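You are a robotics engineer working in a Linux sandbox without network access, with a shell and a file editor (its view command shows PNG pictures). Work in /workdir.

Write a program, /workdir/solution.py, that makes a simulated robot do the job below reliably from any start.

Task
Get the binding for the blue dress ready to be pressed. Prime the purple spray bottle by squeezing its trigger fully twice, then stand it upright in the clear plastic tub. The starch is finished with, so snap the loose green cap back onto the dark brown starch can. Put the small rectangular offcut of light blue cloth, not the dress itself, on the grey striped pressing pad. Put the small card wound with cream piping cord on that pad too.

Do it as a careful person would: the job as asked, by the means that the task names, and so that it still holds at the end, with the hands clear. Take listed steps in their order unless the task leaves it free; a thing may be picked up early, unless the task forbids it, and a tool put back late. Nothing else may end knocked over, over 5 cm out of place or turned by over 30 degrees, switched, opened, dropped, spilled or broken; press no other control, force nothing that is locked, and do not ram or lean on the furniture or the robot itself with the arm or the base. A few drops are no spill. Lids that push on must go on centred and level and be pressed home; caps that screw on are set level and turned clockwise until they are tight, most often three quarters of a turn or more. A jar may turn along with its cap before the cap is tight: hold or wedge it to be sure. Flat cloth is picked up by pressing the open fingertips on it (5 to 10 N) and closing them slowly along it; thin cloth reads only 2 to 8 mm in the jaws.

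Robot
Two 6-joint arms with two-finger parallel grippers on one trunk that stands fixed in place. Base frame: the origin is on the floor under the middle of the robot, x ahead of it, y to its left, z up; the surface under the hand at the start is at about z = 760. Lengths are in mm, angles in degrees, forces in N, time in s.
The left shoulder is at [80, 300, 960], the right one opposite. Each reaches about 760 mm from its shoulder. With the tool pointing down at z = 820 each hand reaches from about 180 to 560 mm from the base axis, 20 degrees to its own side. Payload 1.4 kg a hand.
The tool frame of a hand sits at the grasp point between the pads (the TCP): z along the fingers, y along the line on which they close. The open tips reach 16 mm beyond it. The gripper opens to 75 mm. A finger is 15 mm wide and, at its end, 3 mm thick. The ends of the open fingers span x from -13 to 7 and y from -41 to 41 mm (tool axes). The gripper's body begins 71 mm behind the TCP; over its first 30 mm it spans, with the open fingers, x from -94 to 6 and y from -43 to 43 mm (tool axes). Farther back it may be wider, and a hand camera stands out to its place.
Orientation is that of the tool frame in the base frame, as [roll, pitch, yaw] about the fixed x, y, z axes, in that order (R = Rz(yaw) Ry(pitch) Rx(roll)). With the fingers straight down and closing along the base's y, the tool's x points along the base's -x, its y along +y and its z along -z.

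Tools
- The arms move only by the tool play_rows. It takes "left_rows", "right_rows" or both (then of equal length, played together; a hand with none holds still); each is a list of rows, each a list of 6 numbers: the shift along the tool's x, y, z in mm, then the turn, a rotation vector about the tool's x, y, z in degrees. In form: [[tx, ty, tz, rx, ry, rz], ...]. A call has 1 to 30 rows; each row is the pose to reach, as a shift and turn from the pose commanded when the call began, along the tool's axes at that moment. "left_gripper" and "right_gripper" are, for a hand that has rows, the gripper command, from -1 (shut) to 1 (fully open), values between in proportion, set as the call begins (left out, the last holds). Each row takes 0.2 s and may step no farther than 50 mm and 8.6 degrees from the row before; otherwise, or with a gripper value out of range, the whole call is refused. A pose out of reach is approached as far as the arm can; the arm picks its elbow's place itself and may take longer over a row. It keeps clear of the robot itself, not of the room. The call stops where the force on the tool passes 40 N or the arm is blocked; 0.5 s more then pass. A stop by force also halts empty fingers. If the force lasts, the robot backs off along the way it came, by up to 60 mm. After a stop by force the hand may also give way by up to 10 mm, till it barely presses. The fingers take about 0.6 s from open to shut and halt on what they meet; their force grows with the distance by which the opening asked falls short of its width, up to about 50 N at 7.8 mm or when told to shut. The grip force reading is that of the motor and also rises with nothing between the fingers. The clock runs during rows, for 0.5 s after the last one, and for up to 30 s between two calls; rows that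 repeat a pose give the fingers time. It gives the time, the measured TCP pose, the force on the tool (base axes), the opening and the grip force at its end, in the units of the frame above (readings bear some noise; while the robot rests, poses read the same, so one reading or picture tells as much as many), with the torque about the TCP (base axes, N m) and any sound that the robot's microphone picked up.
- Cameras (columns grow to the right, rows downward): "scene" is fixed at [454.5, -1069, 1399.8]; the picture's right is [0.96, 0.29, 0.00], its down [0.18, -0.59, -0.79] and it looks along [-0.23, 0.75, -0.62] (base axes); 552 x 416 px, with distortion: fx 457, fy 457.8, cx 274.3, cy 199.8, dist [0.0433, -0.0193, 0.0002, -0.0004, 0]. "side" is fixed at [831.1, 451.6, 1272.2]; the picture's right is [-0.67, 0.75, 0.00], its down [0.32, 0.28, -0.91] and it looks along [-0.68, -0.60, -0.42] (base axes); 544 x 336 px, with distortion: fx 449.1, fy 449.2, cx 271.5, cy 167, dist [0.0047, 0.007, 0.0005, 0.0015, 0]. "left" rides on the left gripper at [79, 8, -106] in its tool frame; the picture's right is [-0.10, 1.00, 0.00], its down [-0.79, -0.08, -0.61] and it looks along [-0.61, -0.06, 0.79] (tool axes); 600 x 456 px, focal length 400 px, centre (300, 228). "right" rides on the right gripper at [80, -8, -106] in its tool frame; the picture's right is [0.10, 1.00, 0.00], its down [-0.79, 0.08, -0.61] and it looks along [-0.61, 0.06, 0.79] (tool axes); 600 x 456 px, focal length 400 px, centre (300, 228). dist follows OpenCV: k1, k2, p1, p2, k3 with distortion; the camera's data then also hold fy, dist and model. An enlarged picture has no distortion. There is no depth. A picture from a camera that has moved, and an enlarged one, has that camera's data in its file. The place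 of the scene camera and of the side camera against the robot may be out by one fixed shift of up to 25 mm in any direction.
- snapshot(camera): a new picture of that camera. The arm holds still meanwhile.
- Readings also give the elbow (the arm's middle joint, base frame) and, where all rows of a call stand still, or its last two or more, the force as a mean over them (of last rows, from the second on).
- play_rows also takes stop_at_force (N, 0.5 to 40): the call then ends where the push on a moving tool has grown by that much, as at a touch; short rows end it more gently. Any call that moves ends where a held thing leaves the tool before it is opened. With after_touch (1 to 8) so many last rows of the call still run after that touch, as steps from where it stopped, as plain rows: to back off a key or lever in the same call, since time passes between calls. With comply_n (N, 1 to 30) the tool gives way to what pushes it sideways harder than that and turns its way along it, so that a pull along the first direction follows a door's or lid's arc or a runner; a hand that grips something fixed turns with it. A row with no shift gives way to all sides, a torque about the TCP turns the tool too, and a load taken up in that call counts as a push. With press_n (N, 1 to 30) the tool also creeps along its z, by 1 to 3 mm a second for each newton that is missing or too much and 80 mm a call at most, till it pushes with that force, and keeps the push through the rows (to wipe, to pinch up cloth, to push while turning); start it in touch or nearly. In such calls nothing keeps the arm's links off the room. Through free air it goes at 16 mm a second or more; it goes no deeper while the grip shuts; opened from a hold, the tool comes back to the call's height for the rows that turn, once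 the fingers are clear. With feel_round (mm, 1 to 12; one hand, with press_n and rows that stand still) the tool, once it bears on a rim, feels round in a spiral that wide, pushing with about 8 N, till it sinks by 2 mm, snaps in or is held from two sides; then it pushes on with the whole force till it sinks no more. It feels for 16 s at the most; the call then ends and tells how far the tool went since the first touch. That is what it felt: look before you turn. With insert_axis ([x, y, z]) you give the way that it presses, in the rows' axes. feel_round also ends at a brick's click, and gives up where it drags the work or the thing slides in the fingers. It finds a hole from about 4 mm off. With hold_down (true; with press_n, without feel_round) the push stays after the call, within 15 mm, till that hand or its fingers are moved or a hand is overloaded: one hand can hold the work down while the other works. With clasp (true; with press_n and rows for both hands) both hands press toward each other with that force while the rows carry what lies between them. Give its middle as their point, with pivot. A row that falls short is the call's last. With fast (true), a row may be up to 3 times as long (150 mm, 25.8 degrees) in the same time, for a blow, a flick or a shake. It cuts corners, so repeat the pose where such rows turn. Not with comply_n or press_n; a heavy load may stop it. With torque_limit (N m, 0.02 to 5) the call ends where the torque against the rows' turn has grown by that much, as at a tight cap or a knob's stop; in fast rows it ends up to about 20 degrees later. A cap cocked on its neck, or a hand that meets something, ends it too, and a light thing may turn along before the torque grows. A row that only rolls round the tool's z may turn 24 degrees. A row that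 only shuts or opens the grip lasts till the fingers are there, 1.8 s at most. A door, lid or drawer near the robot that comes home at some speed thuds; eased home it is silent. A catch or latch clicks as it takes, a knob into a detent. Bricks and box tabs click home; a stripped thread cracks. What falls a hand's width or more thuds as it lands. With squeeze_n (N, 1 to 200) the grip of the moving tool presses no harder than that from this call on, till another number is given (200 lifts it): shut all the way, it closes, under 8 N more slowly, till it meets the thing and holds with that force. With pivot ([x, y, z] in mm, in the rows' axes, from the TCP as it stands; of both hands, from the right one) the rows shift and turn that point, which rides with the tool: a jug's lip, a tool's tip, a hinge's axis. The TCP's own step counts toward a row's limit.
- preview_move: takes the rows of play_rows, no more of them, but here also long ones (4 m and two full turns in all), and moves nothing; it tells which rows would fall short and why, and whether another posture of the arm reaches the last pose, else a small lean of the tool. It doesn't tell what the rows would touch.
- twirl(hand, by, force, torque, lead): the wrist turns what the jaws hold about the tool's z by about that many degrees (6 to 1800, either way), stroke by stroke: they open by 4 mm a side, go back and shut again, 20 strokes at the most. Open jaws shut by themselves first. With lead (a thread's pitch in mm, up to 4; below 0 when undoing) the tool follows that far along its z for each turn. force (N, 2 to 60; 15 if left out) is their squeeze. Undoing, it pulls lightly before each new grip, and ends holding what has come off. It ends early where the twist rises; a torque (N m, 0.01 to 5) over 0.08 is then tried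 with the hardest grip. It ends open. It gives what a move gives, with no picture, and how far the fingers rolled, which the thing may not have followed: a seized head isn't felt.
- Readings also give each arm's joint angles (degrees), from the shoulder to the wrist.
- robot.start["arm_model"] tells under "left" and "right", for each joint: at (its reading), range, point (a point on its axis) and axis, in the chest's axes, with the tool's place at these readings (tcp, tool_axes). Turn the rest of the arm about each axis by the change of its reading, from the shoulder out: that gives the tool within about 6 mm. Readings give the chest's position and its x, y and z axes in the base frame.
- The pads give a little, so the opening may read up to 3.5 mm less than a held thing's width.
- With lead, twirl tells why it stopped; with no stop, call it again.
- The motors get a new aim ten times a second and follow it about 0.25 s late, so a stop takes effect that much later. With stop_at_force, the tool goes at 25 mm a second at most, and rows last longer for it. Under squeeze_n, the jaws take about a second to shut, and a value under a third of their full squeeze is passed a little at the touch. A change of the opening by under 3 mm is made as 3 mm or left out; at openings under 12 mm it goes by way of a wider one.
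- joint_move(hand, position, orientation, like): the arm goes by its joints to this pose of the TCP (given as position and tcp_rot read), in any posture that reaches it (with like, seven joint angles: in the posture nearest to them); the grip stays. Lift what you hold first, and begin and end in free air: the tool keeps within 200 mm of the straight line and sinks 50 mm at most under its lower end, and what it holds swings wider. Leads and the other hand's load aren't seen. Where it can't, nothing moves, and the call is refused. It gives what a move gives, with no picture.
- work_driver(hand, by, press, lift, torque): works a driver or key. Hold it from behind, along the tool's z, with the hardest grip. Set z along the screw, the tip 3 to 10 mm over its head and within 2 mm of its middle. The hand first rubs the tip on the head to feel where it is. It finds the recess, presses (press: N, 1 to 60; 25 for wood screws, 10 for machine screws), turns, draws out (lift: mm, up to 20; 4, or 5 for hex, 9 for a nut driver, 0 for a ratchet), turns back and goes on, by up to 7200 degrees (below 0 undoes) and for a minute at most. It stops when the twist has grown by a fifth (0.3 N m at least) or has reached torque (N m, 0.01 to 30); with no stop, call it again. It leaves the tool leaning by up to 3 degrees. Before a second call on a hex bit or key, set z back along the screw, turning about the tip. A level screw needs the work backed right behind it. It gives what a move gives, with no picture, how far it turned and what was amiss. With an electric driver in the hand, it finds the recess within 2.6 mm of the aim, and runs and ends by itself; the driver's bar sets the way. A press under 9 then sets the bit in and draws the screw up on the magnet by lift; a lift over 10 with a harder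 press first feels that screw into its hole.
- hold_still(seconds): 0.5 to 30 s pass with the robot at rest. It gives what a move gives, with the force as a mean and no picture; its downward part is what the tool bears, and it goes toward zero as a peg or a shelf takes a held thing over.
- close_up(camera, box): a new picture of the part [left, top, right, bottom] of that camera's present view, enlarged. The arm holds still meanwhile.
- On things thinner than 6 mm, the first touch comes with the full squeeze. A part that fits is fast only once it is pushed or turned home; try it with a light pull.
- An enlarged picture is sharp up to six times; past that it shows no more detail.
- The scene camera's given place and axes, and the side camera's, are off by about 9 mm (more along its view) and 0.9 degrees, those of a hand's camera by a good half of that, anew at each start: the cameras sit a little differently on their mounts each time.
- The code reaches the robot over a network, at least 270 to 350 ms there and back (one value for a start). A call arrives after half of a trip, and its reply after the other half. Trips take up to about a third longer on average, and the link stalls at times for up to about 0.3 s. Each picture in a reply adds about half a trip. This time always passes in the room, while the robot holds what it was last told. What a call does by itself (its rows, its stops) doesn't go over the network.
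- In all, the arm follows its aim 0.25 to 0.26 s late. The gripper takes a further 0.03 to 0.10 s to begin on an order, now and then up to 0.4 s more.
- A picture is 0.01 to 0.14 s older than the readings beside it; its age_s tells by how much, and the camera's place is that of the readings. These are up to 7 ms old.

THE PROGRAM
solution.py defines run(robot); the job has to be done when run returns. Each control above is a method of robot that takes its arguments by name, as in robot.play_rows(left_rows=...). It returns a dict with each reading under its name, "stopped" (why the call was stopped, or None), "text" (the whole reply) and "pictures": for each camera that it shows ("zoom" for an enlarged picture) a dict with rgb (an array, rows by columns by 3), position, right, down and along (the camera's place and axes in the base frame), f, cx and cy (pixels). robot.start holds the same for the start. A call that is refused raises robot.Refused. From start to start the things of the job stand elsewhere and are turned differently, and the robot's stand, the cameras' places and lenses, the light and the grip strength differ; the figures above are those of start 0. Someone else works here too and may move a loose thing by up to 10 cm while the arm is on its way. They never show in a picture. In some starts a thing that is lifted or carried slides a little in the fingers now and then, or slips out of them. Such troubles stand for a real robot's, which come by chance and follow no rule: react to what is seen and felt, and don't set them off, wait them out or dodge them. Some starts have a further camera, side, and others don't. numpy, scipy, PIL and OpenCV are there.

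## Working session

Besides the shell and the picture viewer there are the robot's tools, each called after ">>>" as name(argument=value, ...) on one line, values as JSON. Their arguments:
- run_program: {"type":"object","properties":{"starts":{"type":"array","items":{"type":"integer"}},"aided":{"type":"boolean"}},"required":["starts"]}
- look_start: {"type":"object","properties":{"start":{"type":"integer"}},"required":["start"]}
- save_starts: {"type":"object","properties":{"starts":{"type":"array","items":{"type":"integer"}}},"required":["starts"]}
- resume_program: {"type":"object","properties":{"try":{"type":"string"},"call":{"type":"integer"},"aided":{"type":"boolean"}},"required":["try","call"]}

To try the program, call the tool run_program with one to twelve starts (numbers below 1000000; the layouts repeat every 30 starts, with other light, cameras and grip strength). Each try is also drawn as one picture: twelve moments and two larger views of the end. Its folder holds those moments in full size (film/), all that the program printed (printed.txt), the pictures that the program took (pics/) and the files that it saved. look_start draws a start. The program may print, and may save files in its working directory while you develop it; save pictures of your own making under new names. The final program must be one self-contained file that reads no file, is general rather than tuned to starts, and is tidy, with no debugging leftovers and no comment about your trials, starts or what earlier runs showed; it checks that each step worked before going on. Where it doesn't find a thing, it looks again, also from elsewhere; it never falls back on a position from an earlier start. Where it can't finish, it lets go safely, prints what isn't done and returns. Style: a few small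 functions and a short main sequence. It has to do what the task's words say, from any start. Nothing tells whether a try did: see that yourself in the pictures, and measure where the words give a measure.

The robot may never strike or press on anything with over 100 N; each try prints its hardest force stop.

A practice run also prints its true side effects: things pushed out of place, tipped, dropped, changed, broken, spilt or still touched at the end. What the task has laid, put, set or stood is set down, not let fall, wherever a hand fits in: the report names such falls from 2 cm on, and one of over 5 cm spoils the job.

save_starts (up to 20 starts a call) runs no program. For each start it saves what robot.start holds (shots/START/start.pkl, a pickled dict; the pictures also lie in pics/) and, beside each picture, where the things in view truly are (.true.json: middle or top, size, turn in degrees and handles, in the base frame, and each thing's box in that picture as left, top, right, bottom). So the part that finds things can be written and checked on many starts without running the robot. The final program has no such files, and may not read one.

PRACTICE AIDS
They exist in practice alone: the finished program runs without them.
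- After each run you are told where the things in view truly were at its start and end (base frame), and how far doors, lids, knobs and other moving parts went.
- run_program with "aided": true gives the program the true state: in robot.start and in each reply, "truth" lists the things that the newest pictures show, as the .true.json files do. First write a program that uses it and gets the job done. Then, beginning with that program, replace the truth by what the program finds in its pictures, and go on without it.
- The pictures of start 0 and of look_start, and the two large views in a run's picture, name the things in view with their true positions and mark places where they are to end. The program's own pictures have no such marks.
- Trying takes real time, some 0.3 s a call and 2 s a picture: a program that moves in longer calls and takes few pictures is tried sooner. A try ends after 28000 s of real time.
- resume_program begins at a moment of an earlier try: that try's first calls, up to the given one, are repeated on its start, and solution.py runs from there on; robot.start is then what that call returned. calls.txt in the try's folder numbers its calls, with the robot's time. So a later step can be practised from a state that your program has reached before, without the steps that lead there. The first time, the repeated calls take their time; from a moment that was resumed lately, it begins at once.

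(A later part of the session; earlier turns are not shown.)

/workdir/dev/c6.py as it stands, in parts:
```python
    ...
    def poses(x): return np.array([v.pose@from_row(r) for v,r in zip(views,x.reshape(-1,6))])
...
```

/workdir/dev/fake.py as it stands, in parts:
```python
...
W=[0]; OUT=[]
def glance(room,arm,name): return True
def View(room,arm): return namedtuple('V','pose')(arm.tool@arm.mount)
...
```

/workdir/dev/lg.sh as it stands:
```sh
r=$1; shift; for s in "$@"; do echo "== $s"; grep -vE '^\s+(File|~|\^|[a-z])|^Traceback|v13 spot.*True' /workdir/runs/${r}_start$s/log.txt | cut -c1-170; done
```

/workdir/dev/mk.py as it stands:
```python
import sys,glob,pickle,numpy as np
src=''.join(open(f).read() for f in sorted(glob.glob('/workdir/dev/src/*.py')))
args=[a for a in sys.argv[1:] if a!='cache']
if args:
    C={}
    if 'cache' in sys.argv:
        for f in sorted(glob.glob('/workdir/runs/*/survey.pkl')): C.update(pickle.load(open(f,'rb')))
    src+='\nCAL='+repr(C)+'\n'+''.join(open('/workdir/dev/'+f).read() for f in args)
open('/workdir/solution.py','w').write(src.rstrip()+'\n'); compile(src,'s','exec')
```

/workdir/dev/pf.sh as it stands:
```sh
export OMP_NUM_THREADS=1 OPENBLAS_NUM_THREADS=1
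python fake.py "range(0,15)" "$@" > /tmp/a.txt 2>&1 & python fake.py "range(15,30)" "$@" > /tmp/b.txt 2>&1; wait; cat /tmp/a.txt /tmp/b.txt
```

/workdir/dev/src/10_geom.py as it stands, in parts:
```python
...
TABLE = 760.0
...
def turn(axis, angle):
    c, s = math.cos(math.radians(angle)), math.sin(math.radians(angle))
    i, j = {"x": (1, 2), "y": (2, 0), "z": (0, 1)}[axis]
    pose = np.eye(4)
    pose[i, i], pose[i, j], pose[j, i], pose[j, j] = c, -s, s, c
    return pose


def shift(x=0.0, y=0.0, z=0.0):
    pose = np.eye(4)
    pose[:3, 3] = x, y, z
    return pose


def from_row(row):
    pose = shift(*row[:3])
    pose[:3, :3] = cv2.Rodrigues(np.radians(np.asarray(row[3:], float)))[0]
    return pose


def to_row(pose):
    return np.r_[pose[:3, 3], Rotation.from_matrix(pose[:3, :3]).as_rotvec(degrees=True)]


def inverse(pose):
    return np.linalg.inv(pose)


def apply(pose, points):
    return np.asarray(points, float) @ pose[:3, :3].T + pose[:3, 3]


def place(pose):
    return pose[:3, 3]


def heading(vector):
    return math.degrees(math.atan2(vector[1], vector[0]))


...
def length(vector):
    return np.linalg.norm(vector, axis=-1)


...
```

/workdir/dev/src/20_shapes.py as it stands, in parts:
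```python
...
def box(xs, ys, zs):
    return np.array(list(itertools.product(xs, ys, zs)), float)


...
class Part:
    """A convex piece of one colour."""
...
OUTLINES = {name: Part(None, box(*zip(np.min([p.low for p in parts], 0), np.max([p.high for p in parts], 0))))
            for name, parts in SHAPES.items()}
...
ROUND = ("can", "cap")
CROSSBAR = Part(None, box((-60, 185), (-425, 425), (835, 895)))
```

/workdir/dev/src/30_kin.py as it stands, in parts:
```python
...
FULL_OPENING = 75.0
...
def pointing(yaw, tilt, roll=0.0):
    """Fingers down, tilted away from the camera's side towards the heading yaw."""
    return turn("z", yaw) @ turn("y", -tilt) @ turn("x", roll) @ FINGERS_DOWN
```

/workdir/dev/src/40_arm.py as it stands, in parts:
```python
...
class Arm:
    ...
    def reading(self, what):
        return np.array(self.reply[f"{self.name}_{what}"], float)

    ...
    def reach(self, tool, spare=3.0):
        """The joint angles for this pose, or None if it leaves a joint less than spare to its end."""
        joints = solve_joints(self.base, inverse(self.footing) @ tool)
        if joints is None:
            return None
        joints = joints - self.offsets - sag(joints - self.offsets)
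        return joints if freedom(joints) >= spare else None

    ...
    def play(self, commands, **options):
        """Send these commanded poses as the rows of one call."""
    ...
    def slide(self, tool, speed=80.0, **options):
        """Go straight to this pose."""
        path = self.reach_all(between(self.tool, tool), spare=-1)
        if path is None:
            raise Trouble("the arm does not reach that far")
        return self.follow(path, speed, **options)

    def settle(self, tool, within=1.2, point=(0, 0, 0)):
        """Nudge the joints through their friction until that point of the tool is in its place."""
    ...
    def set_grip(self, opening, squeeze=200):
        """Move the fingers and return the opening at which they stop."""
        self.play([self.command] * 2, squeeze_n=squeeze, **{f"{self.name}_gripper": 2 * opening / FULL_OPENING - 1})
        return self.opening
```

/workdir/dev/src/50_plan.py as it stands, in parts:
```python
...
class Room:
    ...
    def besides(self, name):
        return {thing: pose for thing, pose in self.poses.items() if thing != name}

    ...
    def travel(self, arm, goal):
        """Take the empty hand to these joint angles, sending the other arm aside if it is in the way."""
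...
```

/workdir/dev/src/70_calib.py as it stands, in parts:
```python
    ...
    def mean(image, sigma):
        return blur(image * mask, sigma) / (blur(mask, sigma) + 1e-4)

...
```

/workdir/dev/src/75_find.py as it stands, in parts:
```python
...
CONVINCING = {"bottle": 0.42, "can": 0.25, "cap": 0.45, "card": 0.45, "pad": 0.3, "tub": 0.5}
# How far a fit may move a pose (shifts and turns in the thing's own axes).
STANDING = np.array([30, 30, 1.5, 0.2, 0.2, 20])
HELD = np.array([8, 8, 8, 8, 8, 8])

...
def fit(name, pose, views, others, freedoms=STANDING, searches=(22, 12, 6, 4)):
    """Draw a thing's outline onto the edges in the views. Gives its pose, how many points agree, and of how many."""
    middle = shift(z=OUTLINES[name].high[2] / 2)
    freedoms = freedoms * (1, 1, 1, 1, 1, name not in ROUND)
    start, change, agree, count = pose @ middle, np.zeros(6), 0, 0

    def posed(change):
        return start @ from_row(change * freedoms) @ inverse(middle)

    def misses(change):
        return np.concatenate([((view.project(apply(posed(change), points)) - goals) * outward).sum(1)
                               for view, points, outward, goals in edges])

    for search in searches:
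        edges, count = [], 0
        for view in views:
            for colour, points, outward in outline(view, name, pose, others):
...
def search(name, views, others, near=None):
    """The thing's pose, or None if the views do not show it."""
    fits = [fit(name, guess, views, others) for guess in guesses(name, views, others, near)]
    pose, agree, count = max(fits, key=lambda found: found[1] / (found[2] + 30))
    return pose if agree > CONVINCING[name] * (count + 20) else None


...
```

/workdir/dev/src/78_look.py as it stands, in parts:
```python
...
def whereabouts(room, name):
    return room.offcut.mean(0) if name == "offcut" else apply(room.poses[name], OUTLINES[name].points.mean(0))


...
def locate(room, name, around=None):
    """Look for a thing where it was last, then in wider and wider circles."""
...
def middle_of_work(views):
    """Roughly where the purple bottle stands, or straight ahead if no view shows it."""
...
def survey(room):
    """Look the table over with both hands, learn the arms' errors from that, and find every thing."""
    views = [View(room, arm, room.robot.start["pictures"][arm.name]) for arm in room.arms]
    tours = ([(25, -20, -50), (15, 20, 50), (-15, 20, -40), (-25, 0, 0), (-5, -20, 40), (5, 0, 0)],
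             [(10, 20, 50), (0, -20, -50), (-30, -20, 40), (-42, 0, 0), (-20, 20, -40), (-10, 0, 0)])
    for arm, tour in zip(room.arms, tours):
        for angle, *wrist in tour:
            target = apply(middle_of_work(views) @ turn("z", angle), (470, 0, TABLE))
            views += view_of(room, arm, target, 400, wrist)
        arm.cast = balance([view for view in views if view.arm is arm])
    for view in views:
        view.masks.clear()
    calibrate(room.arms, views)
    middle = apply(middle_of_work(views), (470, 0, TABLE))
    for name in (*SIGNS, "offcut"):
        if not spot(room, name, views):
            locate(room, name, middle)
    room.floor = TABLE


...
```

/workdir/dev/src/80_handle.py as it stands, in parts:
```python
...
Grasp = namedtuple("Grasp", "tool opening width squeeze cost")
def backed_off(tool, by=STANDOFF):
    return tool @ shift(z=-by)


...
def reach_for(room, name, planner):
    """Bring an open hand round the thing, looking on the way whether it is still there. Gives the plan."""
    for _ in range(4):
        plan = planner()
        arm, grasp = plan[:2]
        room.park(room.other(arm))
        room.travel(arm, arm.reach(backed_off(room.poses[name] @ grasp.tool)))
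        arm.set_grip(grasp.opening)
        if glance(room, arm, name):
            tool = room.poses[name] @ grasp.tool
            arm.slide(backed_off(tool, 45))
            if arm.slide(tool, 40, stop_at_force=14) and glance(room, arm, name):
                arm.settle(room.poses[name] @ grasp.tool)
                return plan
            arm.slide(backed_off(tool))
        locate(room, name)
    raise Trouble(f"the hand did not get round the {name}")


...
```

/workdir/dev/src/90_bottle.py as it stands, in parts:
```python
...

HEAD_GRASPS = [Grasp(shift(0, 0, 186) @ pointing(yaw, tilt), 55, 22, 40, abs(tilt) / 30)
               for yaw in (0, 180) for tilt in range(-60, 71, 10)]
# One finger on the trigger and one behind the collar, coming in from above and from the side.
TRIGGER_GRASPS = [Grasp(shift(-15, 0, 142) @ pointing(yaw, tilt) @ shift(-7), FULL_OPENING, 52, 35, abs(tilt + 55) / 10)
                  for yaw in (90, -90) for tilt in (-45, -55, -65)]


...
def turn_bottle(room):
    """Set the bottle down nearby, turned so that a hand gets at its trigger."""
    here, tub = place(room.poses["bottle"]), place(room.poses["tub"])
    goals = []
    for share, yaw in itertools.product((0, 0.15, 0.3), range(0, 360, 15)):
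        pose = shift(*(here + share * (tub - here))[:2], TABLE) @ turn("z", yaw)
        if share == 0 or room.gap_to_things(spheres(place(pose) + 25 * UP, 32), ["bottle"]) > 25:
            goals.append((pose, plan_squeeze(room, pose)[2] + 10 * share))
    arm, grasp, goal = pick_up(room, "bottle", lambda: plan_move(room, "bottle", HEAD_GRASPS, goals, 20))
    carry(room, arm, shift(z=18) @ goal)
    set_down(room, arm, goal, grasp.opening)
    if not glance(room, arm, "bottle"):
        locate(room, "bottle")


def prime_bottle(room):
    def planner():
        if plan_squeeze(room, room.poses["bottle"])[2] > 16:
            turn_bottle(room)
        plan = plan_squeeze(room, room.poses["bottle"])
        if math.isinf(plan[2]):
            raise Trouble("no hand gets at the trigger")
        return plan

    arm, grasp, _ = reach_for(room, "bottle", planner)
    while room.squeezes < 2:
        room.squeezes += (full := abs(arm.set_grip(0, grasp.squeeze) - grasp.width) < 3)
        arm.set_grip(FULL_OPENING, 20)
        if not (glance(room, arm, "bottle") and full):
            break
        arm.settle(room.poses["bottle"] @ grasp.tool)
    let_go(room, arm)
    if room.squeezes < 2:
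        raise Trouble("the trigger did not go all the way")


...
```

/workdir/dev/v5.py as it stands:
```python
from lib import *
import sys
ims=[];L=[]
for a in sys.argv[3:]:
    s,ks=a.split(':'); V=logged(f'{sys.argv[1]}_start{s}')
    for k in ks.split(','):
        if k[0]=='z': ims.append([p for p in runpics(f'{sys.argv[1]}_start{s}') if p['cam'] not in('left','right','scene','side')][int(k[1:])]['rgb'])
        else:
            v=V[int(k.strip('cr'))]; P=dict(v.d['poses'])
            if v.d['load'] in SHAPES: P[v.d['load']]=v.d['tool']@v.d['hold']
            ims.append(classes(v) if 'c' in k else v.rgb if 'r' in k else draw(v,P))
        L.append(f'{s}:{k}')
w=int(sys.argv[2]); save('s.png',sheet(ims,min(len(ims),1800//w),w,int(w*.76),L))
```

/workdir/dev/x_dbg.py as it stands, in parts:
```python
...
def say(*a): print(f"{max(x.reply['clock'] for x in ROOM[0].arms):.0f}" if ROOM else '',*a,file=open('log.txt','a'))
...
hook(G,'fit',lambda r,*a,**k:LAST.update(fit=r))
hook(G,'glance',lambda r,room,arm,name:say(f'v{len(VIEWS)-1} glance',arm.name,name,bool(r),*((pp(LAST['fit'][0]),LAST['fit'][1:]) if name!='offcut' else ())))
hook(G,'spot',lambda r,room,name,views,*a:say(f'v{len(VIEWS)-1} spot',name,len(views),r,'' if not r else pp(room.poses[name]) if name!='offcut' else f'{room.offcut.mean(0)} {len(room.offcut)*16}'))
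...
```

View /workdir/view/s.png

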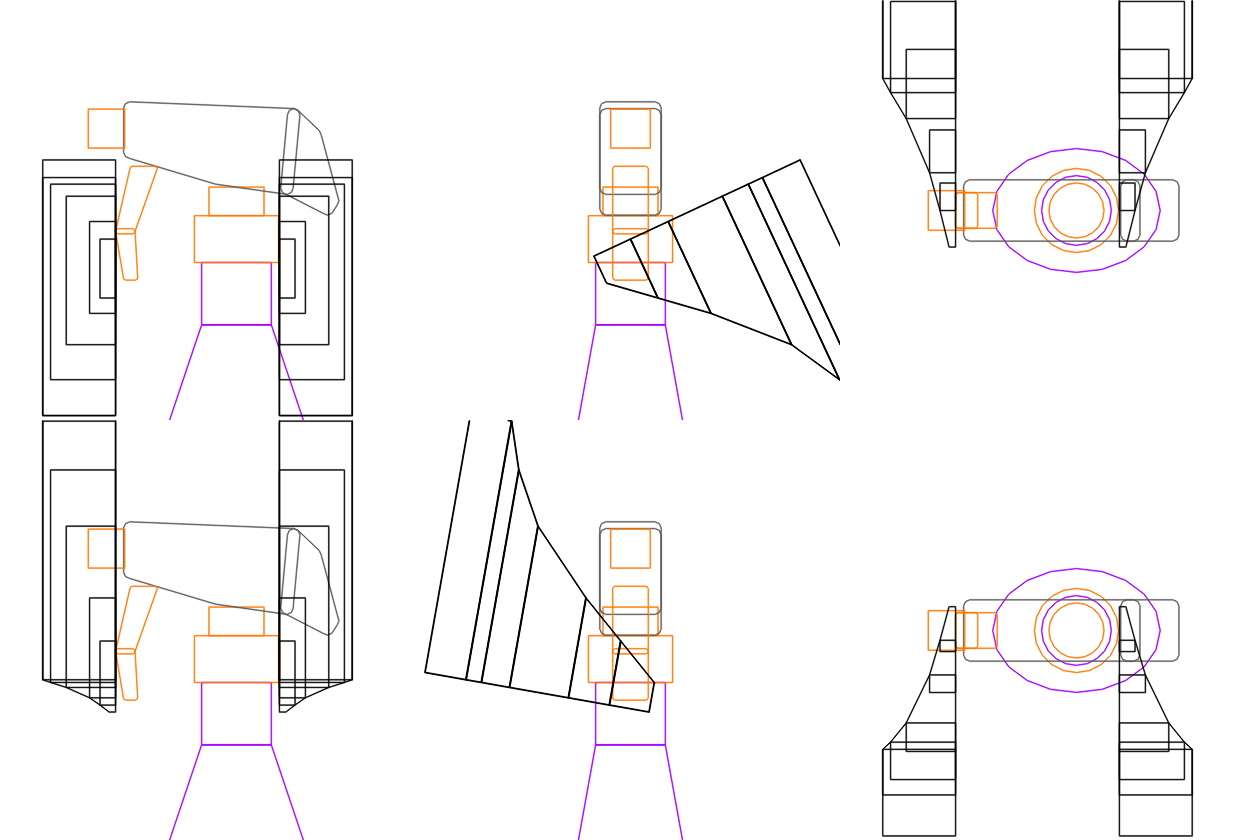

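```bash
cd /workdir/dev; cat k1.py; python - <<'E'
def sub(f,a,b):
    s=open(f).read(); assert s.count(a)==1,(f,a,s.count(a)); open(f,'w').write(s.replace(a,b))
sub('src/75_find.py','''# How far a fit may move a pose (shifts and turns in the thing's own axes).
STANDING = np.array([30, 30, 1.5, 0.2, 0.2, 20])
''','''# How far a fit may shift and turn a thing: on the table, as one nearby camera sees it there, and in the fingers.
STANDING = np.array([30, 30, 1.5, 0.2, 0.2, 20])
NEARBY = np.array([30, 30, 5, 1.2, 1.2, 20])
''')
sub('src/75_find.py','''    middle = shift(z=OUTLINES[name].high[2] / 2)
    freedoms = freedoms * (1, 1, 1, 1, 1, name not in ROUND)
    start, change, agree, count = pose @ middle, np.zeros(6), 0, 0

    def posed(change):
        return start @ from_row(change * freedoms) @ inverse(middle)
''','''    start, pivot, change, agree, count = pose, shift(*middle(name, pose)), np.zeros(6), 0, 0
    spin = np.r_[0, 0, 0, pose[:3, 2]] * (name in ROUND)

    def posed(change):
        row = change * freedoms
        return pivot @ from_row(row - spin * (spin @ row)) @ inverse(pivot) @ start
''')
sub('src/20_shapes.py','''CROSSBAR = Part(None, box((-60, 185), (-425, 425), (835, 895)))
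''','''CROSSBAR = Part(None, box((-60, 185), (-425, 425), (835, 895)))


def middle(name, pose):
    return apply(pose, (0, 0, OUTLINES[name].high[2] / 2))
''')
s=open('src/78_look.py').read(); a=s.index('def glance')
s=s[:a]+'''def glance(room, arm, name, view=None):
    """The thing's pose as this hand now sees it, errors of the arm included; None if it is no longer there."""
    known = room.poses[name]
    pose, agree, count = fit(name, known, [view or View(room, arm)], room.besides(name), NEARBY, (30, 18, 10, 6, 4))
    before, after = middle(name, known), middle(name, pose)
    if agree < CONVINCING[name] * (count + 10) or length(after - before) > 16:
        return None
    room.poses[name] = shift(*after[:2]) @ turn("z", to_row(pose @ inverse(known))[5]) @ shift(*-before[:2]) @ known
    return pose


'''
s=s.replace('apply(room.poses[name], OUTLINES[name].points.mean(0))','middle(name, room.poses[name])').replace('''    middle = apply(middle_of_work(views), (470, 0, TABLE))
''','').replace('locate(room, name, middle)','locate(room, name, apply(middle_of_work(views), (470, 0, TABLE)))')
open('src/78_look.py','w').write(s)
sub('src/80_handle.py','''        if glance(room, arm, name):
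            tool = room.poses[name] @ grasp.tool
            arm.slide(backed_off(tool, 45))
            if arm.slide(tool, 40, stop_at_force=14) and glance(room, arm, name):
                arm.settle(room.poses[name] @ grasp.tool)
                return plan
            arm.slide(backed_off(tool))
''','''        if (seen := glance(room, arm, name)) is not None:
            tool = seen @ grasp.tool
            arm.slide(backed_off(tool, 45))
            if arm.slide(tool, 40, stop_at_force=14) and (seen := glance(room, arm, name)) is not None:
                arm.settle(seen @ grasp.tool)
                return plan
            arm.slide(backed_off(tool))
''')
sub('src/90_bottle.py','''# One finger on the trigger and one behind the collar, coming in from above and from the side.
TRIGGER_GRASPS = [Grasp(shift(-15, 0, 142) @ pointing(yaw, tilt) @ shift(-7), FULL_OPENING, 52, 35, abs(tilt + 55) / 10)
                  for yaw in (90, -90) for tilt in (-45, -55, -65)]
''','''# One finger on the trigger and one behind the collar, below the head's tail, with the camera above or below the hand.
TRIGGER_GRASPS = [Grasp(shift(-15.5, 0, height) @ pointing(yaw, tilt) @ shift(*offset), 74, 52.3, 30, cost)
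                  for yaw in (90, -90)
                  for tilt, height, offset, cost in [(-75, 152.5, (-7, 0, 0), 0), (-65, 151.5, (-7, 0, 0), 0.5),
                                                     (-57, 150, (-7, 0, 0), 2), (85, 146, (11, 0, -8), 2),
                                                     (78, 145, (11, 0, -8), 2.5)]]
''')
sub('src/90_bottle.py','55, 22, 40','55, 24, 40')
sub('src/90_bottle.py','if not glance(room, arm, "bottle"):','if glance(room, arm, "bottle") is None:')
sub('src/90_bottle.py','''        arm.set_grip(FULL_OPENING, 20)
        if not (glance(room, arm, "bottle") and full):
            break
        arm.settle(room.poses["bottle"] @ grasp.tool)
''','''        arm.set_grip(grasp.opening, 20)
        if (seen := glance(room, arm, "bottle")) is None or not full:
            break
        arm.settle(seen @ grasp.tool)
''')
sub('x_dbg.py',"lambda r,room,arm,name:say(f'v{len(VIEWS)-1} glance',arm.name,name,bool(r)","lambda r,room,arm,name,view=None:say(f'v{len(VIEWS)-1} glance',arm.name,name,r is not None")
sub('fake.py','def glance(room,arm,name): return True','def glance(room,arm,name,view=None): return room.poses[name]')
E
cat > ed.py <<'E'
def sub(f,a,b):
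    import glob
    if f[:2].isdigit() and len(f)==2: f=glob.glob(f'/workdir/dev/src/{f}_*')[0]
    s=open(f).read(); assert s.count(a)==1,(f,a,s.count(a)); open(f,'w').write(s.replace(a,b))
def redef(f,name,text):
    import glob,re
    f=glob.glob(f'/workdir/dev/src/{f}_*')[0]; s=open(f).read()
    m=re.search(r'^( *)def '+name+r'\(',s,re.M); ind=m.group(1)
    e=re.search(r'\n\n+(?= {0,%d}\S|\Z)'%len(ind),s[m.start():])
    open(f,'w').write(s[:m.start()]+text.strip('\n')+s[m.start()+e.start():])
E
bash pf.sh prime_bottle
```

```text
from lib import *
import sys
X=[];Y=[]
for f in glob.glob(f'/workdir/runs/{sys.argv[1]}_*/log.pkl'):
    for l in pickle.load(open(f,'rb')):
        if not l['known']: continue
        h=l['hand']; base=np.array([60,300 if h=='left' else -300,960.]); fr=link_frames(base,l['q']); F=np.array(l['r'][h+'_contact_force']);M=np.array(l['r'][h+'_torque'])
        tau=[s*x[:3,'xyz'.index(a)]@(M+np.cross(place(fr[-1])-place(x),F)/1000) for x,a,s in zip(fr,JOINT_AXES,JOINT_SIGNS)]
        X.append(np.radians(l['q']-solve_joints(base,l['cmd'],True)));Y.append(tau)
X=np.array(X);Y=np.array(Y); print(len(X),(X*Y).sum(0)/(X*X).sum(0),[np.corrcoef(X[:,i],Y[:,i])[0,1].round(3) for i in range(6)])
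0 botL79/g36/f45 0s
1 botR79/g32/f37 0s
2 botL79/g28/f30 0s
3 botR78/g34/f17 0s
4 botL31/g40/f47 h25 botL65/g40/f23 1s
5 botL79/g29/f30 0s
6 botR78/g30/f17 0s
7 botR78/g40/f22 0s
8 botL31/g40/f42 h24 botL65/g38/f21 1s
9 botR79/g31/f39 0s
10 botL31/g40/f50 h25 botL66/g40/f21 1s
11 botR60/g40/f31 h21 botL78/g24/f31 1s
12 botL31/g40/f48 h25 botL65/g36/f23 0s
13 botL50/g40/f39 h21 botL65/g40/f14 1s
14 botL65/g40/f21 0s
15 botL65/g36/f24 0s
16 botL57/g40/f31 0s
17 botL40/g40/f65 h19 botR79/g30/f45 1s
18 botR71/g36/f62 h24 botL66/g36/f20 1s
19 botR79/g33/f38 0s
20 botL41/g40/f36 h26 botL65/g40/f19 1s
21 botL41/g40/f40 h26 botR79/g31/f34 1s
22 botL31/g40/f47 h25 botL65/g31/f23 1s
23 botR50/g40/f39 h21 botL65/g40/f18 1s
24 botL31/g40/f44 h25 botL65/g40/f19 1s
25 botL79/g26/f34 0s
26 botL40/g40/f47 h21 botL66/g40/f19 1s
27 botL65/g40/f14 0s
28 botR79/g34/f45 0s
29 botR50/g40/f73 h20 botL64/g40/f24 1s
```

```bash
cd /workdir/dev; cat > x_t.py <<'E'
def stiff(room):
    arm=room.arms[1]; P=room.poses['pad']
    for tilt,roll,dy in ((0,0,0),(30,0,0),(15,25,30)):
        X=apply(P,(0,0,21)); X=X+(arm.base-X)*(1,1,0)*.15
        tool=shift(*X)@pointing(heading(X-arm.base)+dy,tilt,roll)@shift(z=-16)
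        room.travel(arm,arm.reach(shift(z=40)@tool)); arm.set_grip(0,10); arm.slide(shift(z=3)@tool,40)
        c=arm.command
        for d in [(0,0,-8),(0,0,-16),(0,0,-26),(0,0,-36),(0,0,-50),(8,0,-50),(-8,0,-50),(0,8,-50),(0,-8,-50),(0,0,-30),(0,0,-12),(0,0,30)]:
            ok=arm.play([shift(*d)@c]*2); say(d,place(arm.tool)-place(tool),arm.reading('contact_force'),arm.reading('torque')*10)
            if not ok: break
        arm.slide(shift(z=60)@tool)
def trial(room):
    try: prime_bottle(room)
    except Trouble: pass
    if abs(room.poses['bottle'][0,3])%2<1.2: stiff(room)
E
python mk.py cache x_dbg.py x_t.py
```

```text
(no output)
```

>>> run_program(starts=[0,2,7,14,15,16])

```text
start 0: the program ran to its end; ended at 95 s after 59 calls; force stops 1, the hardest at 41 N; side effects: none; picture: runs/012_start0/film.png
truly, at the start (base frame, mm): small spray bottle middle [378.0, -247.0, 861.0], turned 22.0 degrees; small spray bottle trigger middle [350.0, -258.0, 918.0], turned to -0.0 degrees (shut 0.0, open 20.0); notions tub top [453.0, -127.0, 764.0], turned -49.0 degrees; starch can middle [223.0, -211.0, 823.0], turned 21.0 degrees; blue offcut middle [355.0, -501.0, 761.0], its own corners [[251.0, -482.0, 761.0], [372.0, -596.0, 767.0], [451.0, -527.0, 760.0], [330.0, -411.0, 760.0]], 100% lying open; pressing pad top [122.0, -560.0, 781.0], turned -45.0 degrees; card of piping cord middle [250.0, -399.0, 775.0], turned 129.0 degrees; spray button middle [223.0, -211.0, 891.0], slid to -0.0 (shut 0.0, open 2.0); starch can cap middle [304.0, -177.0, 777.0], turned -135.0 degrees; notions tub middle [453.0, -127.0, 785.0], turned -45.0 degrees; pressing pad middle [122.0, -560.0, 772.0], turned -45.0 degrees; marker pen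 middle [636.0, 142.0, 769.0], turned -135.0 degrees
truly, at the end (base frame, mm): small spray bottle middle [380.0, -246.0, 861.0], turned 12.0 degrees; small spray bottle trigger middle [351.0, -253.0, 918.0], turned to -0.0 degrees (shut 0.0, open 20.0); notions tub top [453.0, -127.0, 764.0], turned -49.0 degrees; starch can middle [223.0, -211.0, 823.0], turned 21.0 degrees; blue offcut middle [349.0, -502.0, 761.0], its own corners [[245.0, -486.0, 760.0], [370.0, -596.0, 766.0], [446.0, -523.0, 760.0], [321.0, -412.0, 760.0]], 100% lying open; pressing pad top [124.0, -524.0, 781.0], turned -44.0 degrees; card of piping cord middle [251.0, -398.0, 775.0], turned 129.0 degrees; starch can cap middle [304.0, -177.0, 777.0], turned -135.0 degrees; spray button middle [223.0, -211.0, 891.0], slid to -0.0 (shut 0.0, open 2.0); notions tub middle [453.0, -127.0, 785.0], turned -45.0 degrees; pressing pad middle [124.0, -525.0, 772.0], turned -44.0 degrees; sewing machine plug middle [106.0, -813.0, 809.0], turned -135.0 degrees; marker pen middle [636.0, 142.0, 769.0], turned -135.0 degrees
truly, parts that move: small spray bottle trigger turns from 0 (shut) to 20 (open) degrees: -0 at the start, -0 to -0 on the way, -0 at the end; spray button slides from 0 (shut) to 2 (open) mm: -0 at the start, -0 to -0 on the way, -0 at the end

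start 2: the program ran to its end; ended at 17 s after 10 calls; force stops 0; side effects: linen spray is still touched; picture: runs/012_start2/film.png
truly, at the start (base frame, mm): small spray bottle middle [512.0, 42.0, 861.0], turned -124.0 degrees; small spray bottle trigger middle [529.0, 66.0, 918.0], turned to -0.0 degrees (shut 0.0, open 20.0); notions tub top [460.0, 230.0, 764.0], turned -4.0 degrees; starch can middle [398.0, 1.0, 823.0], turned 113.0 degrees; blue offcut middle [655.0, -104.0, 761.0], its own corners [[568.0, -164.0, 761.0], [735.0, -159.0, 767.0], [741.0, -54.0, 760.0], [574.0, -57.0, 760.0]], 100% lying open; pressing pad top [533.0, -310.0, 781.0], turned 0.0 degrees; card of piping cord middle [447.0, -89.0, 775.0], turned -95.0 degrees; spray button middle [398.0, 1.0, 891.0], slid to -0.0 (shut 0.0, open 2.0); starch can cap middle [390.0, 90.0, 777.0], turned -90.0 degrees; notions tub middle [460.0, 230.0, 785.0], turned 0.0 degrees; pressing pad middle [533.0, -310.0, 772.0], turned 0.0 degrees
truly, at the end (base frame, mm): small spray bottle middle [513.0, 41.0, 861.0], turned -123.0 degrees; small spray bottle trigger middle [530.0, 65.0, 918.0], turned to -0.0 degrees (shut 0.0, open 20.0); notions tub top [460.0, 230.0, 764.0], turned -4.0 degrees; starch can middle [398.0, 1.0, 823.0], turned 113.0 degrees; blue offcut middle [655.0, -104.0, 761.0], its own corners [[568.0, -164.0, 761.0], [735.0, -159.0, 767.0], [741.0, -54.0, 760.0], [574.0, -57.0, 760.0]], 100% lying open; pressing pad top [533.0, -310.0, 781.0], turned 0.0 degrees; card of piping cord middle [447.0, -89.0, 775.0], turned -95.0 degrees; spray button middle [398.0, 1.0, 891.0], slid to -0.0 (shut 0.0, open 2.0); starch can cap middle [390.0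, 90.0, 777.0], turned -90.0 degrees; notions tub middle [460.0, 230.0, 785.0], turned 0.0 degrees; pressing pad middle [533.0, -310.0, 772.0], turned 0.0 degrees; top desk pedestal drawer middle [623.0, -90.0, 503.0], slid to 0.0 (shut 0.0, open 455.0)
truly, parts that move: small spray bottle trigger turns from 0 (shut) to 20 (open) degrees: -0 at the start, -0 to -0 on the way, -0 at the end; spray button slides from 0 (shut) to 2 (open) mm: -0 at the start, -0 to -0 on the way, -0 at the end; top desk pedestal drawer slides from 0 (shut) to 455 (open) mm: 0 at the start, 0 to 0 on the way, 0 at the end

start 7: the program ran to its end; ended at 142 s after 67 calls; force stops 0; side effects: none; picture: runs/012_start7/film.png
truly, at the start (base frame, mm): small spray bottle middle [459.0, 131.0, 861.0], turned -170.0 degrees; small spray bottle trigger middle [489.0, 136.0, 918.0], turned to -0.0 degrees (shut 0.0, open 20.0); notions tub top [410.0, 230.0, 764.0], turned -4.0 degrees; starch can middle [379.0, 8.0, 823.0], turned 128.0 degrees; blue offcut middle [605.0, -104.0, 761.0], its own corners [[518.0, -164.0, 761.0], [685.0, -159.0, 767.0], [691.0, -54.0, 760.0], [524.0, -57.0, 760.0]], 100% lying open; pressing pad top [483.0, -310.0, 781.0], turned 0.0 degrees; card of piping cord middle [423.0, -109.0, 775.0], turned -6.0 degrees; spray button middle [379.0, 8.0, 891.0], slid to -0.0 (shut 0.0, open 2.0); marker pen middle [350.0, 550.0, 769.0], turned -90.0 degrees; starch can cap middle [340.0, 90.0, 777.0], turned -90.0 degrees; pressing pad middle [483.0, -310.0, 772.0], turned 0.0 degrees; notions tub middle [410.0, 230.0, 785.0], turned 0.0 degrees; purple clip jaw middle [350.0, 748.0, 772.0], turned to -0.0 degrees (shut 0.0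, open 32.0); fabric clip middle [350.0, 747.0, 764.0], turned -90.0 degrees
truly, at the end (base frame, mm): small spray bottle middle [459.0, 130.0, 861.0], turned -171.0 degrees; small spray bottle trigger middle [488.0, 135.0, 918.0], turned to -0.0 degrees (shut 0.0, open 20.0); notions tub top [410.0, 230.0, 764.0], turned -4.0 degrees; starch can middle [379.0, 8.0, 823.0], turned 128.0 degrees; blue offcut middle [605.0, -104.0, 761.0], its own corners [[518.0, -164.0, 761.0], [685.0, -159.0, 767.0], [691.0, -54.0, 760.0], [524.0, -57.0, 760.0]], 100% lying open; pressing pad top [483.0, -310.0, 781.0], turned 0.0 degrees; card of piping cord middle [423.0, -109.0, 775.0], turned -6.0 degrees; spray button middle [379.0, 8.0, 891.0], slid to -0.0 (shut 0.0, open 2.0); starch can cap middle [340.0, 90.0, 777.0], turned -90.0 degrees; notions tub middle [410.0, 230.0, 785.0], turned 0.0 degrees; pressing pad middle [483.0, -310.0, 772.0], turned 0.0 degrees
truly, parts that move: small spray bottle trigger turns from 0 (shut) to 20 (open) degrees: -0 at the start, -0 to -0 on the way, -0 at the end; spray button slides from 0 (shut) to 2 (open) mm: -0 at the start, -0 to -0 on the way, -0 at the end; purple clip jaw turns from 0 (shut) to 32 (open) degrees: -0 at the start, -0 to -0 on the way, -0 at the end

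start 14: the program ran to its end; ended at 130 s after 57 calls; force stops 0; side effects: none; picture: runs/012_start14/film.png
truly, at the start (base frame, mm): small spray bottle middle [489.0, 164.0, 861.0], turned 8.0 degrees; small spray bottle trigger middle [459.0, 160.0, 918.0], turned to -0.0 degrees (shut 0.0, open 20.0); notions tub top [460.0, 280.0, 764.0], turned -4.0 degrees; starch can middle [379.0, 53.0, 823.0], turned 131.0 degrees; blue offcut middle [655.0, -54.0, 761.0], its own corners [[568.0, -114.0, 761.0], [735.0, -109.0, 767.0], [741.0, -4.0, 760.0], [574.0, -7.0, 760.0]], 100% lying open; pressing pad top [533.0, -260.0, 781.0], turned 0.0 degrees; card of piping cord middle [476.0, 55.0, 775.0], turned -148.0 degrees; spray button middle [379.0, 53.0, 891.0], slid to -0.0 (shut 0.0, open 2.0); starch can cap middle [390.0, 140.0, 777.0], turned -90.0 degrees; notions tub middle [460.0, 280.0, 785.0], turned 0.0 degrees; pressing pad middle [533.0, -260.0, 772.0], turned 0.0 degrees; marker pen middle [400.0, 600.0, 769.0], turned -90.0 degrees
truly, at the end (base frame, mm): small spray bottle middle [475.0, 162.0, 861.0], turned 8.0 degrees; small spray bottle trigger middle [445.0, 158.0, 918.0], turned to -0.0 degrees (shut 0.0, open 20.0); notions tub top [460.0, 280.0, 764.0], turned -4.0 degrees; starch can middle [379.0, 53.0, 823.0], turned 131.0 degrees; blue offcut middle [655.0, -54.0, 761.0], its own corners [[568.0, -114.0, 761.0], [735.0, -109.0, 767.0], [741.0, -4.0, 760.0], [574.0, -7.0, 760.0]], 100% lying open; pressing pad top [533.0, -260.0, 781.0], turned 0.0 degrees; card of piping cord middle [476.0, 55.0, 775.0], turned -148.0 degrees; notions tub middle [460.0, 280.0, 785.0], turned 0.0 degrees; starch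 can cap middle [390.0, 140.0, 777.0], turned -90.0 degrees; spray button middle [379.0, 53.0, 891.0], slid to -0.0 (shut 0.0, open 2.0); pressing pad middle [533.0, -260.0, 772.0], turned 0.0 degrees
truly, parts that move: small spray bottle trigger turns from 0 (shut) to 20 (open) degrees: -0 at the start, -0 to 20 on the way, -0 at the end; spray button slides from 0 (shut) to 2 (open) mm: -0 at the start, -0 to -0 on the way, -0 at the end

start 15: the program ran to its end; ended at 194 s after 95 calls; force stops 1, the hardest at 40 N; side effects: none; picture: runs/012_start15/film.png
truly, at the start (base frame, mm): small spray bottle middle [441.0, 177.0, 861.0], turned -178.0 degrees; small spray bottle trigger middle [471.0, 179.0, 918.0], turned to -0.0 degrees (shut 0.0, open 20.0); notions tub top [410.0, 280.0, 764.0], turned -4.0 degrees; starch can middle [387.0, 38.0, 823.0], turned 127.0 degrees; blue offcut middle [604.0, -53.0, 762.0], its own corners [[515.0, -109.0, 761.0], [682.0, -109.0, 767.0], [690.0, -5.0, 760.0], [532.0, -8.0, 782.0]], 100% lying open; pressing pad top [483.0, -260.0, 781.0], turned 0.0 degrees; card of piping cord middle [498.0, -34.0, 775.0], turned -110.0 degrees; spray button middle [387.0, 38.0, 891.0], slid to -0.0 (shut 0.0, open 2.0); marker pen middle [350.0, 600.0, 769.0], turned -90.0 degrees; starch can cap middle [340.0, 140.0, 777.0], turned -90.0 degrees; notions tub middle [410.0, 280.0, 785.0], turned 0.0 degrees; pressing pad middle [483.0, -260.0, 772.0], turned 0.0 degrees; purple clip jaw middle [350.0, 798.0, 772.0], turned to -0.0 degrees (shut 0.0, open 32.0)
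truly, at the end (base frame, mm): small spray bottle middle [457.0, 180.0, 861.0], turned -176.0 degrees; small spray bottle trigger middle [487.0, 182.0, 918.0], turned to -0.0 degrees (shut 0.0, open 20.0); notions tub top [410.0, 280.0, 764.0], turned -4.0 degrees; starch can middle [387.0, 38.0, 823.0], turned 127.0 degrees; blue offcut middle [608.0, -48.0, 761.0], its own corners [[519.0, -103.0, 760.0], [685.0, -103.0, 769.0], [693.0, -1.0, 760.0], [533.0, -2.0, 776.0]], 100% lying open; pressing pad top [466.0, -232.0, 778.0], turned 2.0 degrees; card of piping cord middle [496.0, -33.0, 775.0], turned -109.0 degrees; pressing pad middle [466.0, -232.0, 769.0], turned 2.0 degrees; notions tub middle [410.0, 280.0, 785.0], turned 0.0 degrees; spray button middle [387.0, 38.0, 891.0], slid to -0.0 (shut 0.0, open 2.0); starch can cap middle [340.0, 140.0, 777.0], turned -90.0 degrees; sewing machine plug middle [650.0, -450.0, 809.0], turned -90.0 degrees; marker pen middle [350.0, 600.0, 769.0], turned -90.0 degrees
truly, parts that move: small spray bottle trigger turns from 0 (shut) to 20 (open) degrees: -0 at the start, -0 to 20 on the way, -0 at the end; spray button slides from 0 (shut) to 2 (open) mm: -0 at the start, -0 to -0 on the way, -0 at the end; purple clip jaw turns from 0 (shut) to 32 (open) degrees: -0 at the start, -0 to -0 on the way, -0 at the end

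start 16: the program ran to its end; ended at 182 s after 92 calls; force stops 1, the hardest at 40 N; side effects: none; picture: runs/012_start16/film.png
truly, at the start (base frame, mm): small spray bottle middle [455.0, 171.0, 861.0], turned 0.0 degrees; small spray bottle trigger middle [425.0, 171.0, 918.0], turned to -0.0 degrees (shut 0.0, open 20.0); notions tub top [410.0, 280.0, 764.0], turned -4.0 degrees; starch can middle [438.0, 59.0, 823.0], turned 177.0 degrees; blue offcut middle [605.0, -54.0, 761.0], its own corners [[518.0, -114.0, 761.0], [685.0, -109.0, 767.0], [691.0, -4.0, 760.0], [524.0, -7.0, 760.0]], 100% lying open; pressing pad top [483.0, -260.0, 781.0], turned 0.0 degrees; card of piping cord middle [339.0, -22.0, 775.0], turned 175.0 degrees; spray button middle [438.0, 59.0, 891.0], slid to -0.0 (shut 0.0, open 2.0); starch can cap middle [340.0, 140.0, 777.0], turned -90.0 degrees; notions tub middle [410.0, 280.0, 785.0], turned 0.0 degrees; pressing pad middle [483.0, -260.0, 772.0], turned 0.0 degrees; marker pen middle [350.0, 600.0, 769.0], turned -90.0 degrees
truly, at the end (base frame, mm): small spray bottle middle [437.0, 177.0, 861.0], turned -11.0 degrees; small spray bottle trigger middle [407.0, 183.0, 918.0], turned to -0.0 degrees (shut 0.0, open 20.0); notions tub top [410.0, 280.0, 764.0], turned -4.0 degrees; starch can middle [438.0, 59.0, 823.0], turned 177.0 degrees; blue offcut middle [622.0, -38.0, 764.0], its own corners [[541.0, -81.0, 760.0], [694.0, -90.0, 770.0], [705.0, 11.0, 760.0], [538.0, 0.0, 760.0]], 92% lying open; pressing pad top [464.0, -229.0, 778.0], turned 2.0 degrees; card of piping cord middle [339.0, -22.0, 775.0], turned 175.0 degrees; pressing pad middle [464.0, -229.0, 769.0], turned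 2.0 degrees; notions tub middle [410.0, 280.0, 785.0], turned 0.0 degrees; spray button middle [438.0, 59.0, 891.0], slid to -0.0 (shut 0.0, open 2.0); starch can cap middle [340.0, 140.0, 777.0], turned -90.0 degrees; sewing machine plug middle [650.0, -450.0, 809.0], turned -90.0 degrees; marker pen middle [350.0, 600.0, 769.0], turned -90.0 degrees; sewing machine cord middle [823.0, -446.0, 770.0]
truly, parts that move: small spray bottle trigger turns from 0 (shut) to 20 (open) degrees: -0 at the start, -0 to 20 on the way, -0 at the end; spray button slides from 0 (shut) to 2 (open) mm: -0 at the start, -0 to -0 on the way, -0 at the end
```

```bash
cd /workdir/dev; bash lg.sh 012 0 2 7 14 15 16 | grep -v '^[0-9]* ('; bash lg.sh 012 16 | grep '^[0-9]* ('; python k1.py 012
```

```text
== 0
10 v0 glance left bottle True [ 375.7 -257.   757.8] y7 l0.6 (107, 203)
16 v1 glance left bottle True [ 377.9 -267.3  760.2] y2 l0.7 (110, 241)
22   grip 32.5 26.8
24 v2 glance left bottle True [ 375.2 -273.2  762.2] y10 l1.9 (97, 203)
46   stop right stopped in row 2 (right hand): the force on the tool passed its limit at 41 N (the readings are from after the
95 end; cpu 3
== 2
10 v0 glance left bottle True [504.5  30.8 752.7] y-122 l0.4 (115, 202)
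15 v1 glance left bottle True [503.8  30.8 752.7] y-107 l0.5 (115, 220)
15 ose(goal + 0.8 * FRICTION_LAG * np.tanh(miss / 0.1) + extra)])
Refused: row 1 steps farther than a row can; nothing moved

15 end; cpu 2
== 7
11 v0 glance right bottle True [443.7 127.6 754.2] y-170 l1.1 (121, 205)
16 v1 glance right bottle False [441.3 128.6 753.9] y-174 l1.7 (82, 229)
34 v3 spot bottle 2 False 
41 v5 spot bottle 4 True [445.5 130.5 759.8] y-169 l0.0
50 v6 glance right bottle True [443.2 129.1 755.4] y-172 l1.0 (115, 209)
56 v7 glance right bottle False [441.2 130.9 754.3] y-172 l1.7 (79, 224)
67 v9 spot bottle 2 False 
74 v11 spot bottle 4 True [445.5 131.  760. ] y-170 l0.0
84 v12 glance right bottle True [442.5 128.9 754.6] y-172 l1.1 (120, 205)
89 v13 glance right bottle False [440.4 129.8 754.7] y-175 l1.9 (90, 229)
101 v15 spot bottle 2 False 
108 v17 spot bottle 4 True [445.3 130.7 759.7] y-171 l0.0
117 v18 glance right bottle True [442.2 129.3 755.2] y-173 l1.0 (114, 208)
122 v19 glance right bottle False [440.7 128.4 753.8] y-176 l1.7 (83, 219)
134 v21 spot bottle 2 False 
141 v23 spot bottle 4 True [445.3 130.8 759.2] y-171 l0.0
141 TROUBLE in reach_for the hand did not get round the bottle
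141 end; cpu 15
== 14
99 v14 glance left bottle True [492.9 165.5 754.8] y8 l0.2 (216, 287)
104 v15 glance left bottle True [494.  164.1 754.2] y8 l0.7 (207, 329)
110   grip 51.4 26.0
112 v16 glance left bottle True [484.3 163.5 755. ] y8 l1.6 (215, 320)
118   grip 52.3 26.9
119 v17 glance left bottle True [479.7 163.2 754.6] y8 l0.5 (223, 309)
130 end; cpu 23
== 15
102 v14 glance left bottle True [431.  172.3 755.2] y-178 l1.0 (213, 258)
107 v15 glance left bottle True [431.1 172.  754.9] y-178 l0.9 (216, 281)
115   grip 51.9 27.4
117 v16 glance left bottle True [439.4 173.1 755.2] y-177 l0.7 (224, 286)
122   grip 51.4 27.3
124 v17 glance left bottle True [446.7 173.7 755.1] y-177 l0.8 (224, 284)
167   stop right stopped in row 2 (right hand): the force on the tool passed its limit at 40 N (the readings are from after the
194 end; cpu 24
== 16
99 v14 glance left bottle True [458.1 163.6 755.2] y0 l0.6 (205, 302)
104 v15 glance left bottle True [458.  162.4 754.9] y0 l0.9 (245, 327)
110   grip 51.3 26.7
112 v16 glance left bottle True [449.1 162.7 755.3] y-0 l1.1 (234, 319)
116   grip 51.7 26.7
117 v17 glance left bottle True [440.8 163.7 755.6] y-1 l2.3 (248, 320)
156   stop right stopped in row 2 (right hand): the force on the tool passed its limit at 40 N (the readings are from after the
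182 end; cpu 25
132 (0, 0, -8) [ 0.5 -2.2 -3. ] [-0.9 -0.7  3.8] [ 0.  -0.1  0.2]
133 (0, 0, -16) [ 0.8 -2.2 -4. ] [-1.2 -0.5  6.3] [-0.1  1.2  0.3]
134 (0, 0, -26) [-1.8  0.6 -5.2] [-0.7  0.3 14.2] [-1.3  0.4  0.5]
136 (0, 0, -36) [-7.2  5.7 -6.1] [-2.2  1.1 16.3] [-2.1 -2.1  1. ]
137 (0, 0, -50) [-13.7  12.9  -7.8] [-5.7  3.  18.1] [-0.3  0.8  0.8]
138 (8, 0, -50) [-13.8  13.7  -7.5] [-6.6  2.5 22.2] [-1.3  0.   1.1]
139 (-8, 0, -50) [-15.4  13.6  -7.7] [-0.5  2.2 24.4] [-1.6  1.2  0.6]
140 (0, 8, -50) [-15.3  15.8  -7.6] [-5.4 -0.4 21.4] [0.3 0.8 0.6]
141 (0, -8, -50) [-15.2  15.   -7.7] [-3.6  4.7 22.8] [-1.5  1.   0.1]
143 (0, 0, -30) [-15.7  15.1  -5.7] [-1.2  0.9 12.6] [0.9 0.2 0.6]
144 (0, 0, -12) [-16.   15.1  -4. ] [-0.4  2.2  4.6] [1.  1.3 0.1]
145 (0, 0, 30) [-6.3  5.1 22.1] [ 4.2  0.4 -1.7] [ 0.6  0.3 -0.7]
154 (0, 0, -8) [ 0.1  1.1 -0.2] [-0.2  0.7  8. ] [-0.1  1.9 -0.7]
155 (0, 0, -16) [ 0.6  2.  -1.3] [-5.5  0.3 16. ] [-0.9  3.3 -0.1]
156 (0, 0, -26) [ 4.9  3.6 -1.7] [ 1.3 -0.5  3.2] [-0.3  1.3  0. ]
167 (0, 0, -8) [ 0.4  0.5 -3. ] [ 0.5 -0.3  3. ] [-1.3  0.6 -0.2]
168 (0, 0, -16) [ 3.8 -0.1 -4. ] [-0.3  0.4  7. ] [-0.9  0.6  0.1]
169 (0, 0, -26) [ 3.7  0.8 -5. ] [-1.1  0.7  9.1] [-0.8  1.1  0.2]
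170 (0, 0, -36) [ 3.7  1.1 -6.1] [-2.7 -1.2 14.8] [-1.5  1.7  0.3]
172 (0, 0, -50) [ 3.5  0.9 -7.5] [-4.4 -3.4 21.1] [-1.6  2.2  1. ]
173 (8, 0, -50) [ 4.2  1.  -7.7] [-3.1 -3.8 21. ] [-0.9  1.8  1.4]
174 (-8, 0, -50) [ 2.7  1.  -7.5] [ 1.6 -3.8 21.4] [-1.5  3.1  0.4]
175 (0, 8, -50) [ 2.8  1.5 -7.7] [-3.6 -7.5 22.3] [-0.5  1.2  0.9]
176 (0, -8, -50) [ 2.6  0.9 -8. ] [-3.1 -1.  19.4] [-0.4  2.4 -0.2]
178 (0, 0, -30) [ 2.5  0.5 -6.1] [ 2.9 -4.5 11.8] [ 0.9  2.7 -0.2]
179 (0, 0, -12) [ 2.3  1.2 -3.8] [ 2.6 -2.7  6.3] [ 0.8  1.5 -0.3]
180 (0, 0, 30) [-6.6  0.6 23. ] [-0.2 -0.9 -2.4] [ 0.6  0.3 -0.5]
281 [18.63  4.96  2.73  0.72  7.53  3.72] [np.float64(0.314), np.float64(0.148), np.float64(0.091), np.float64(0.052), np.float64(0.419), np.float64(0.328)]
```

```bash
cd /workdir/dev; python v5.py 012 450 0:0,1 2:1,1c 7:1,2 14:14,15
```

```text
(no output)
```

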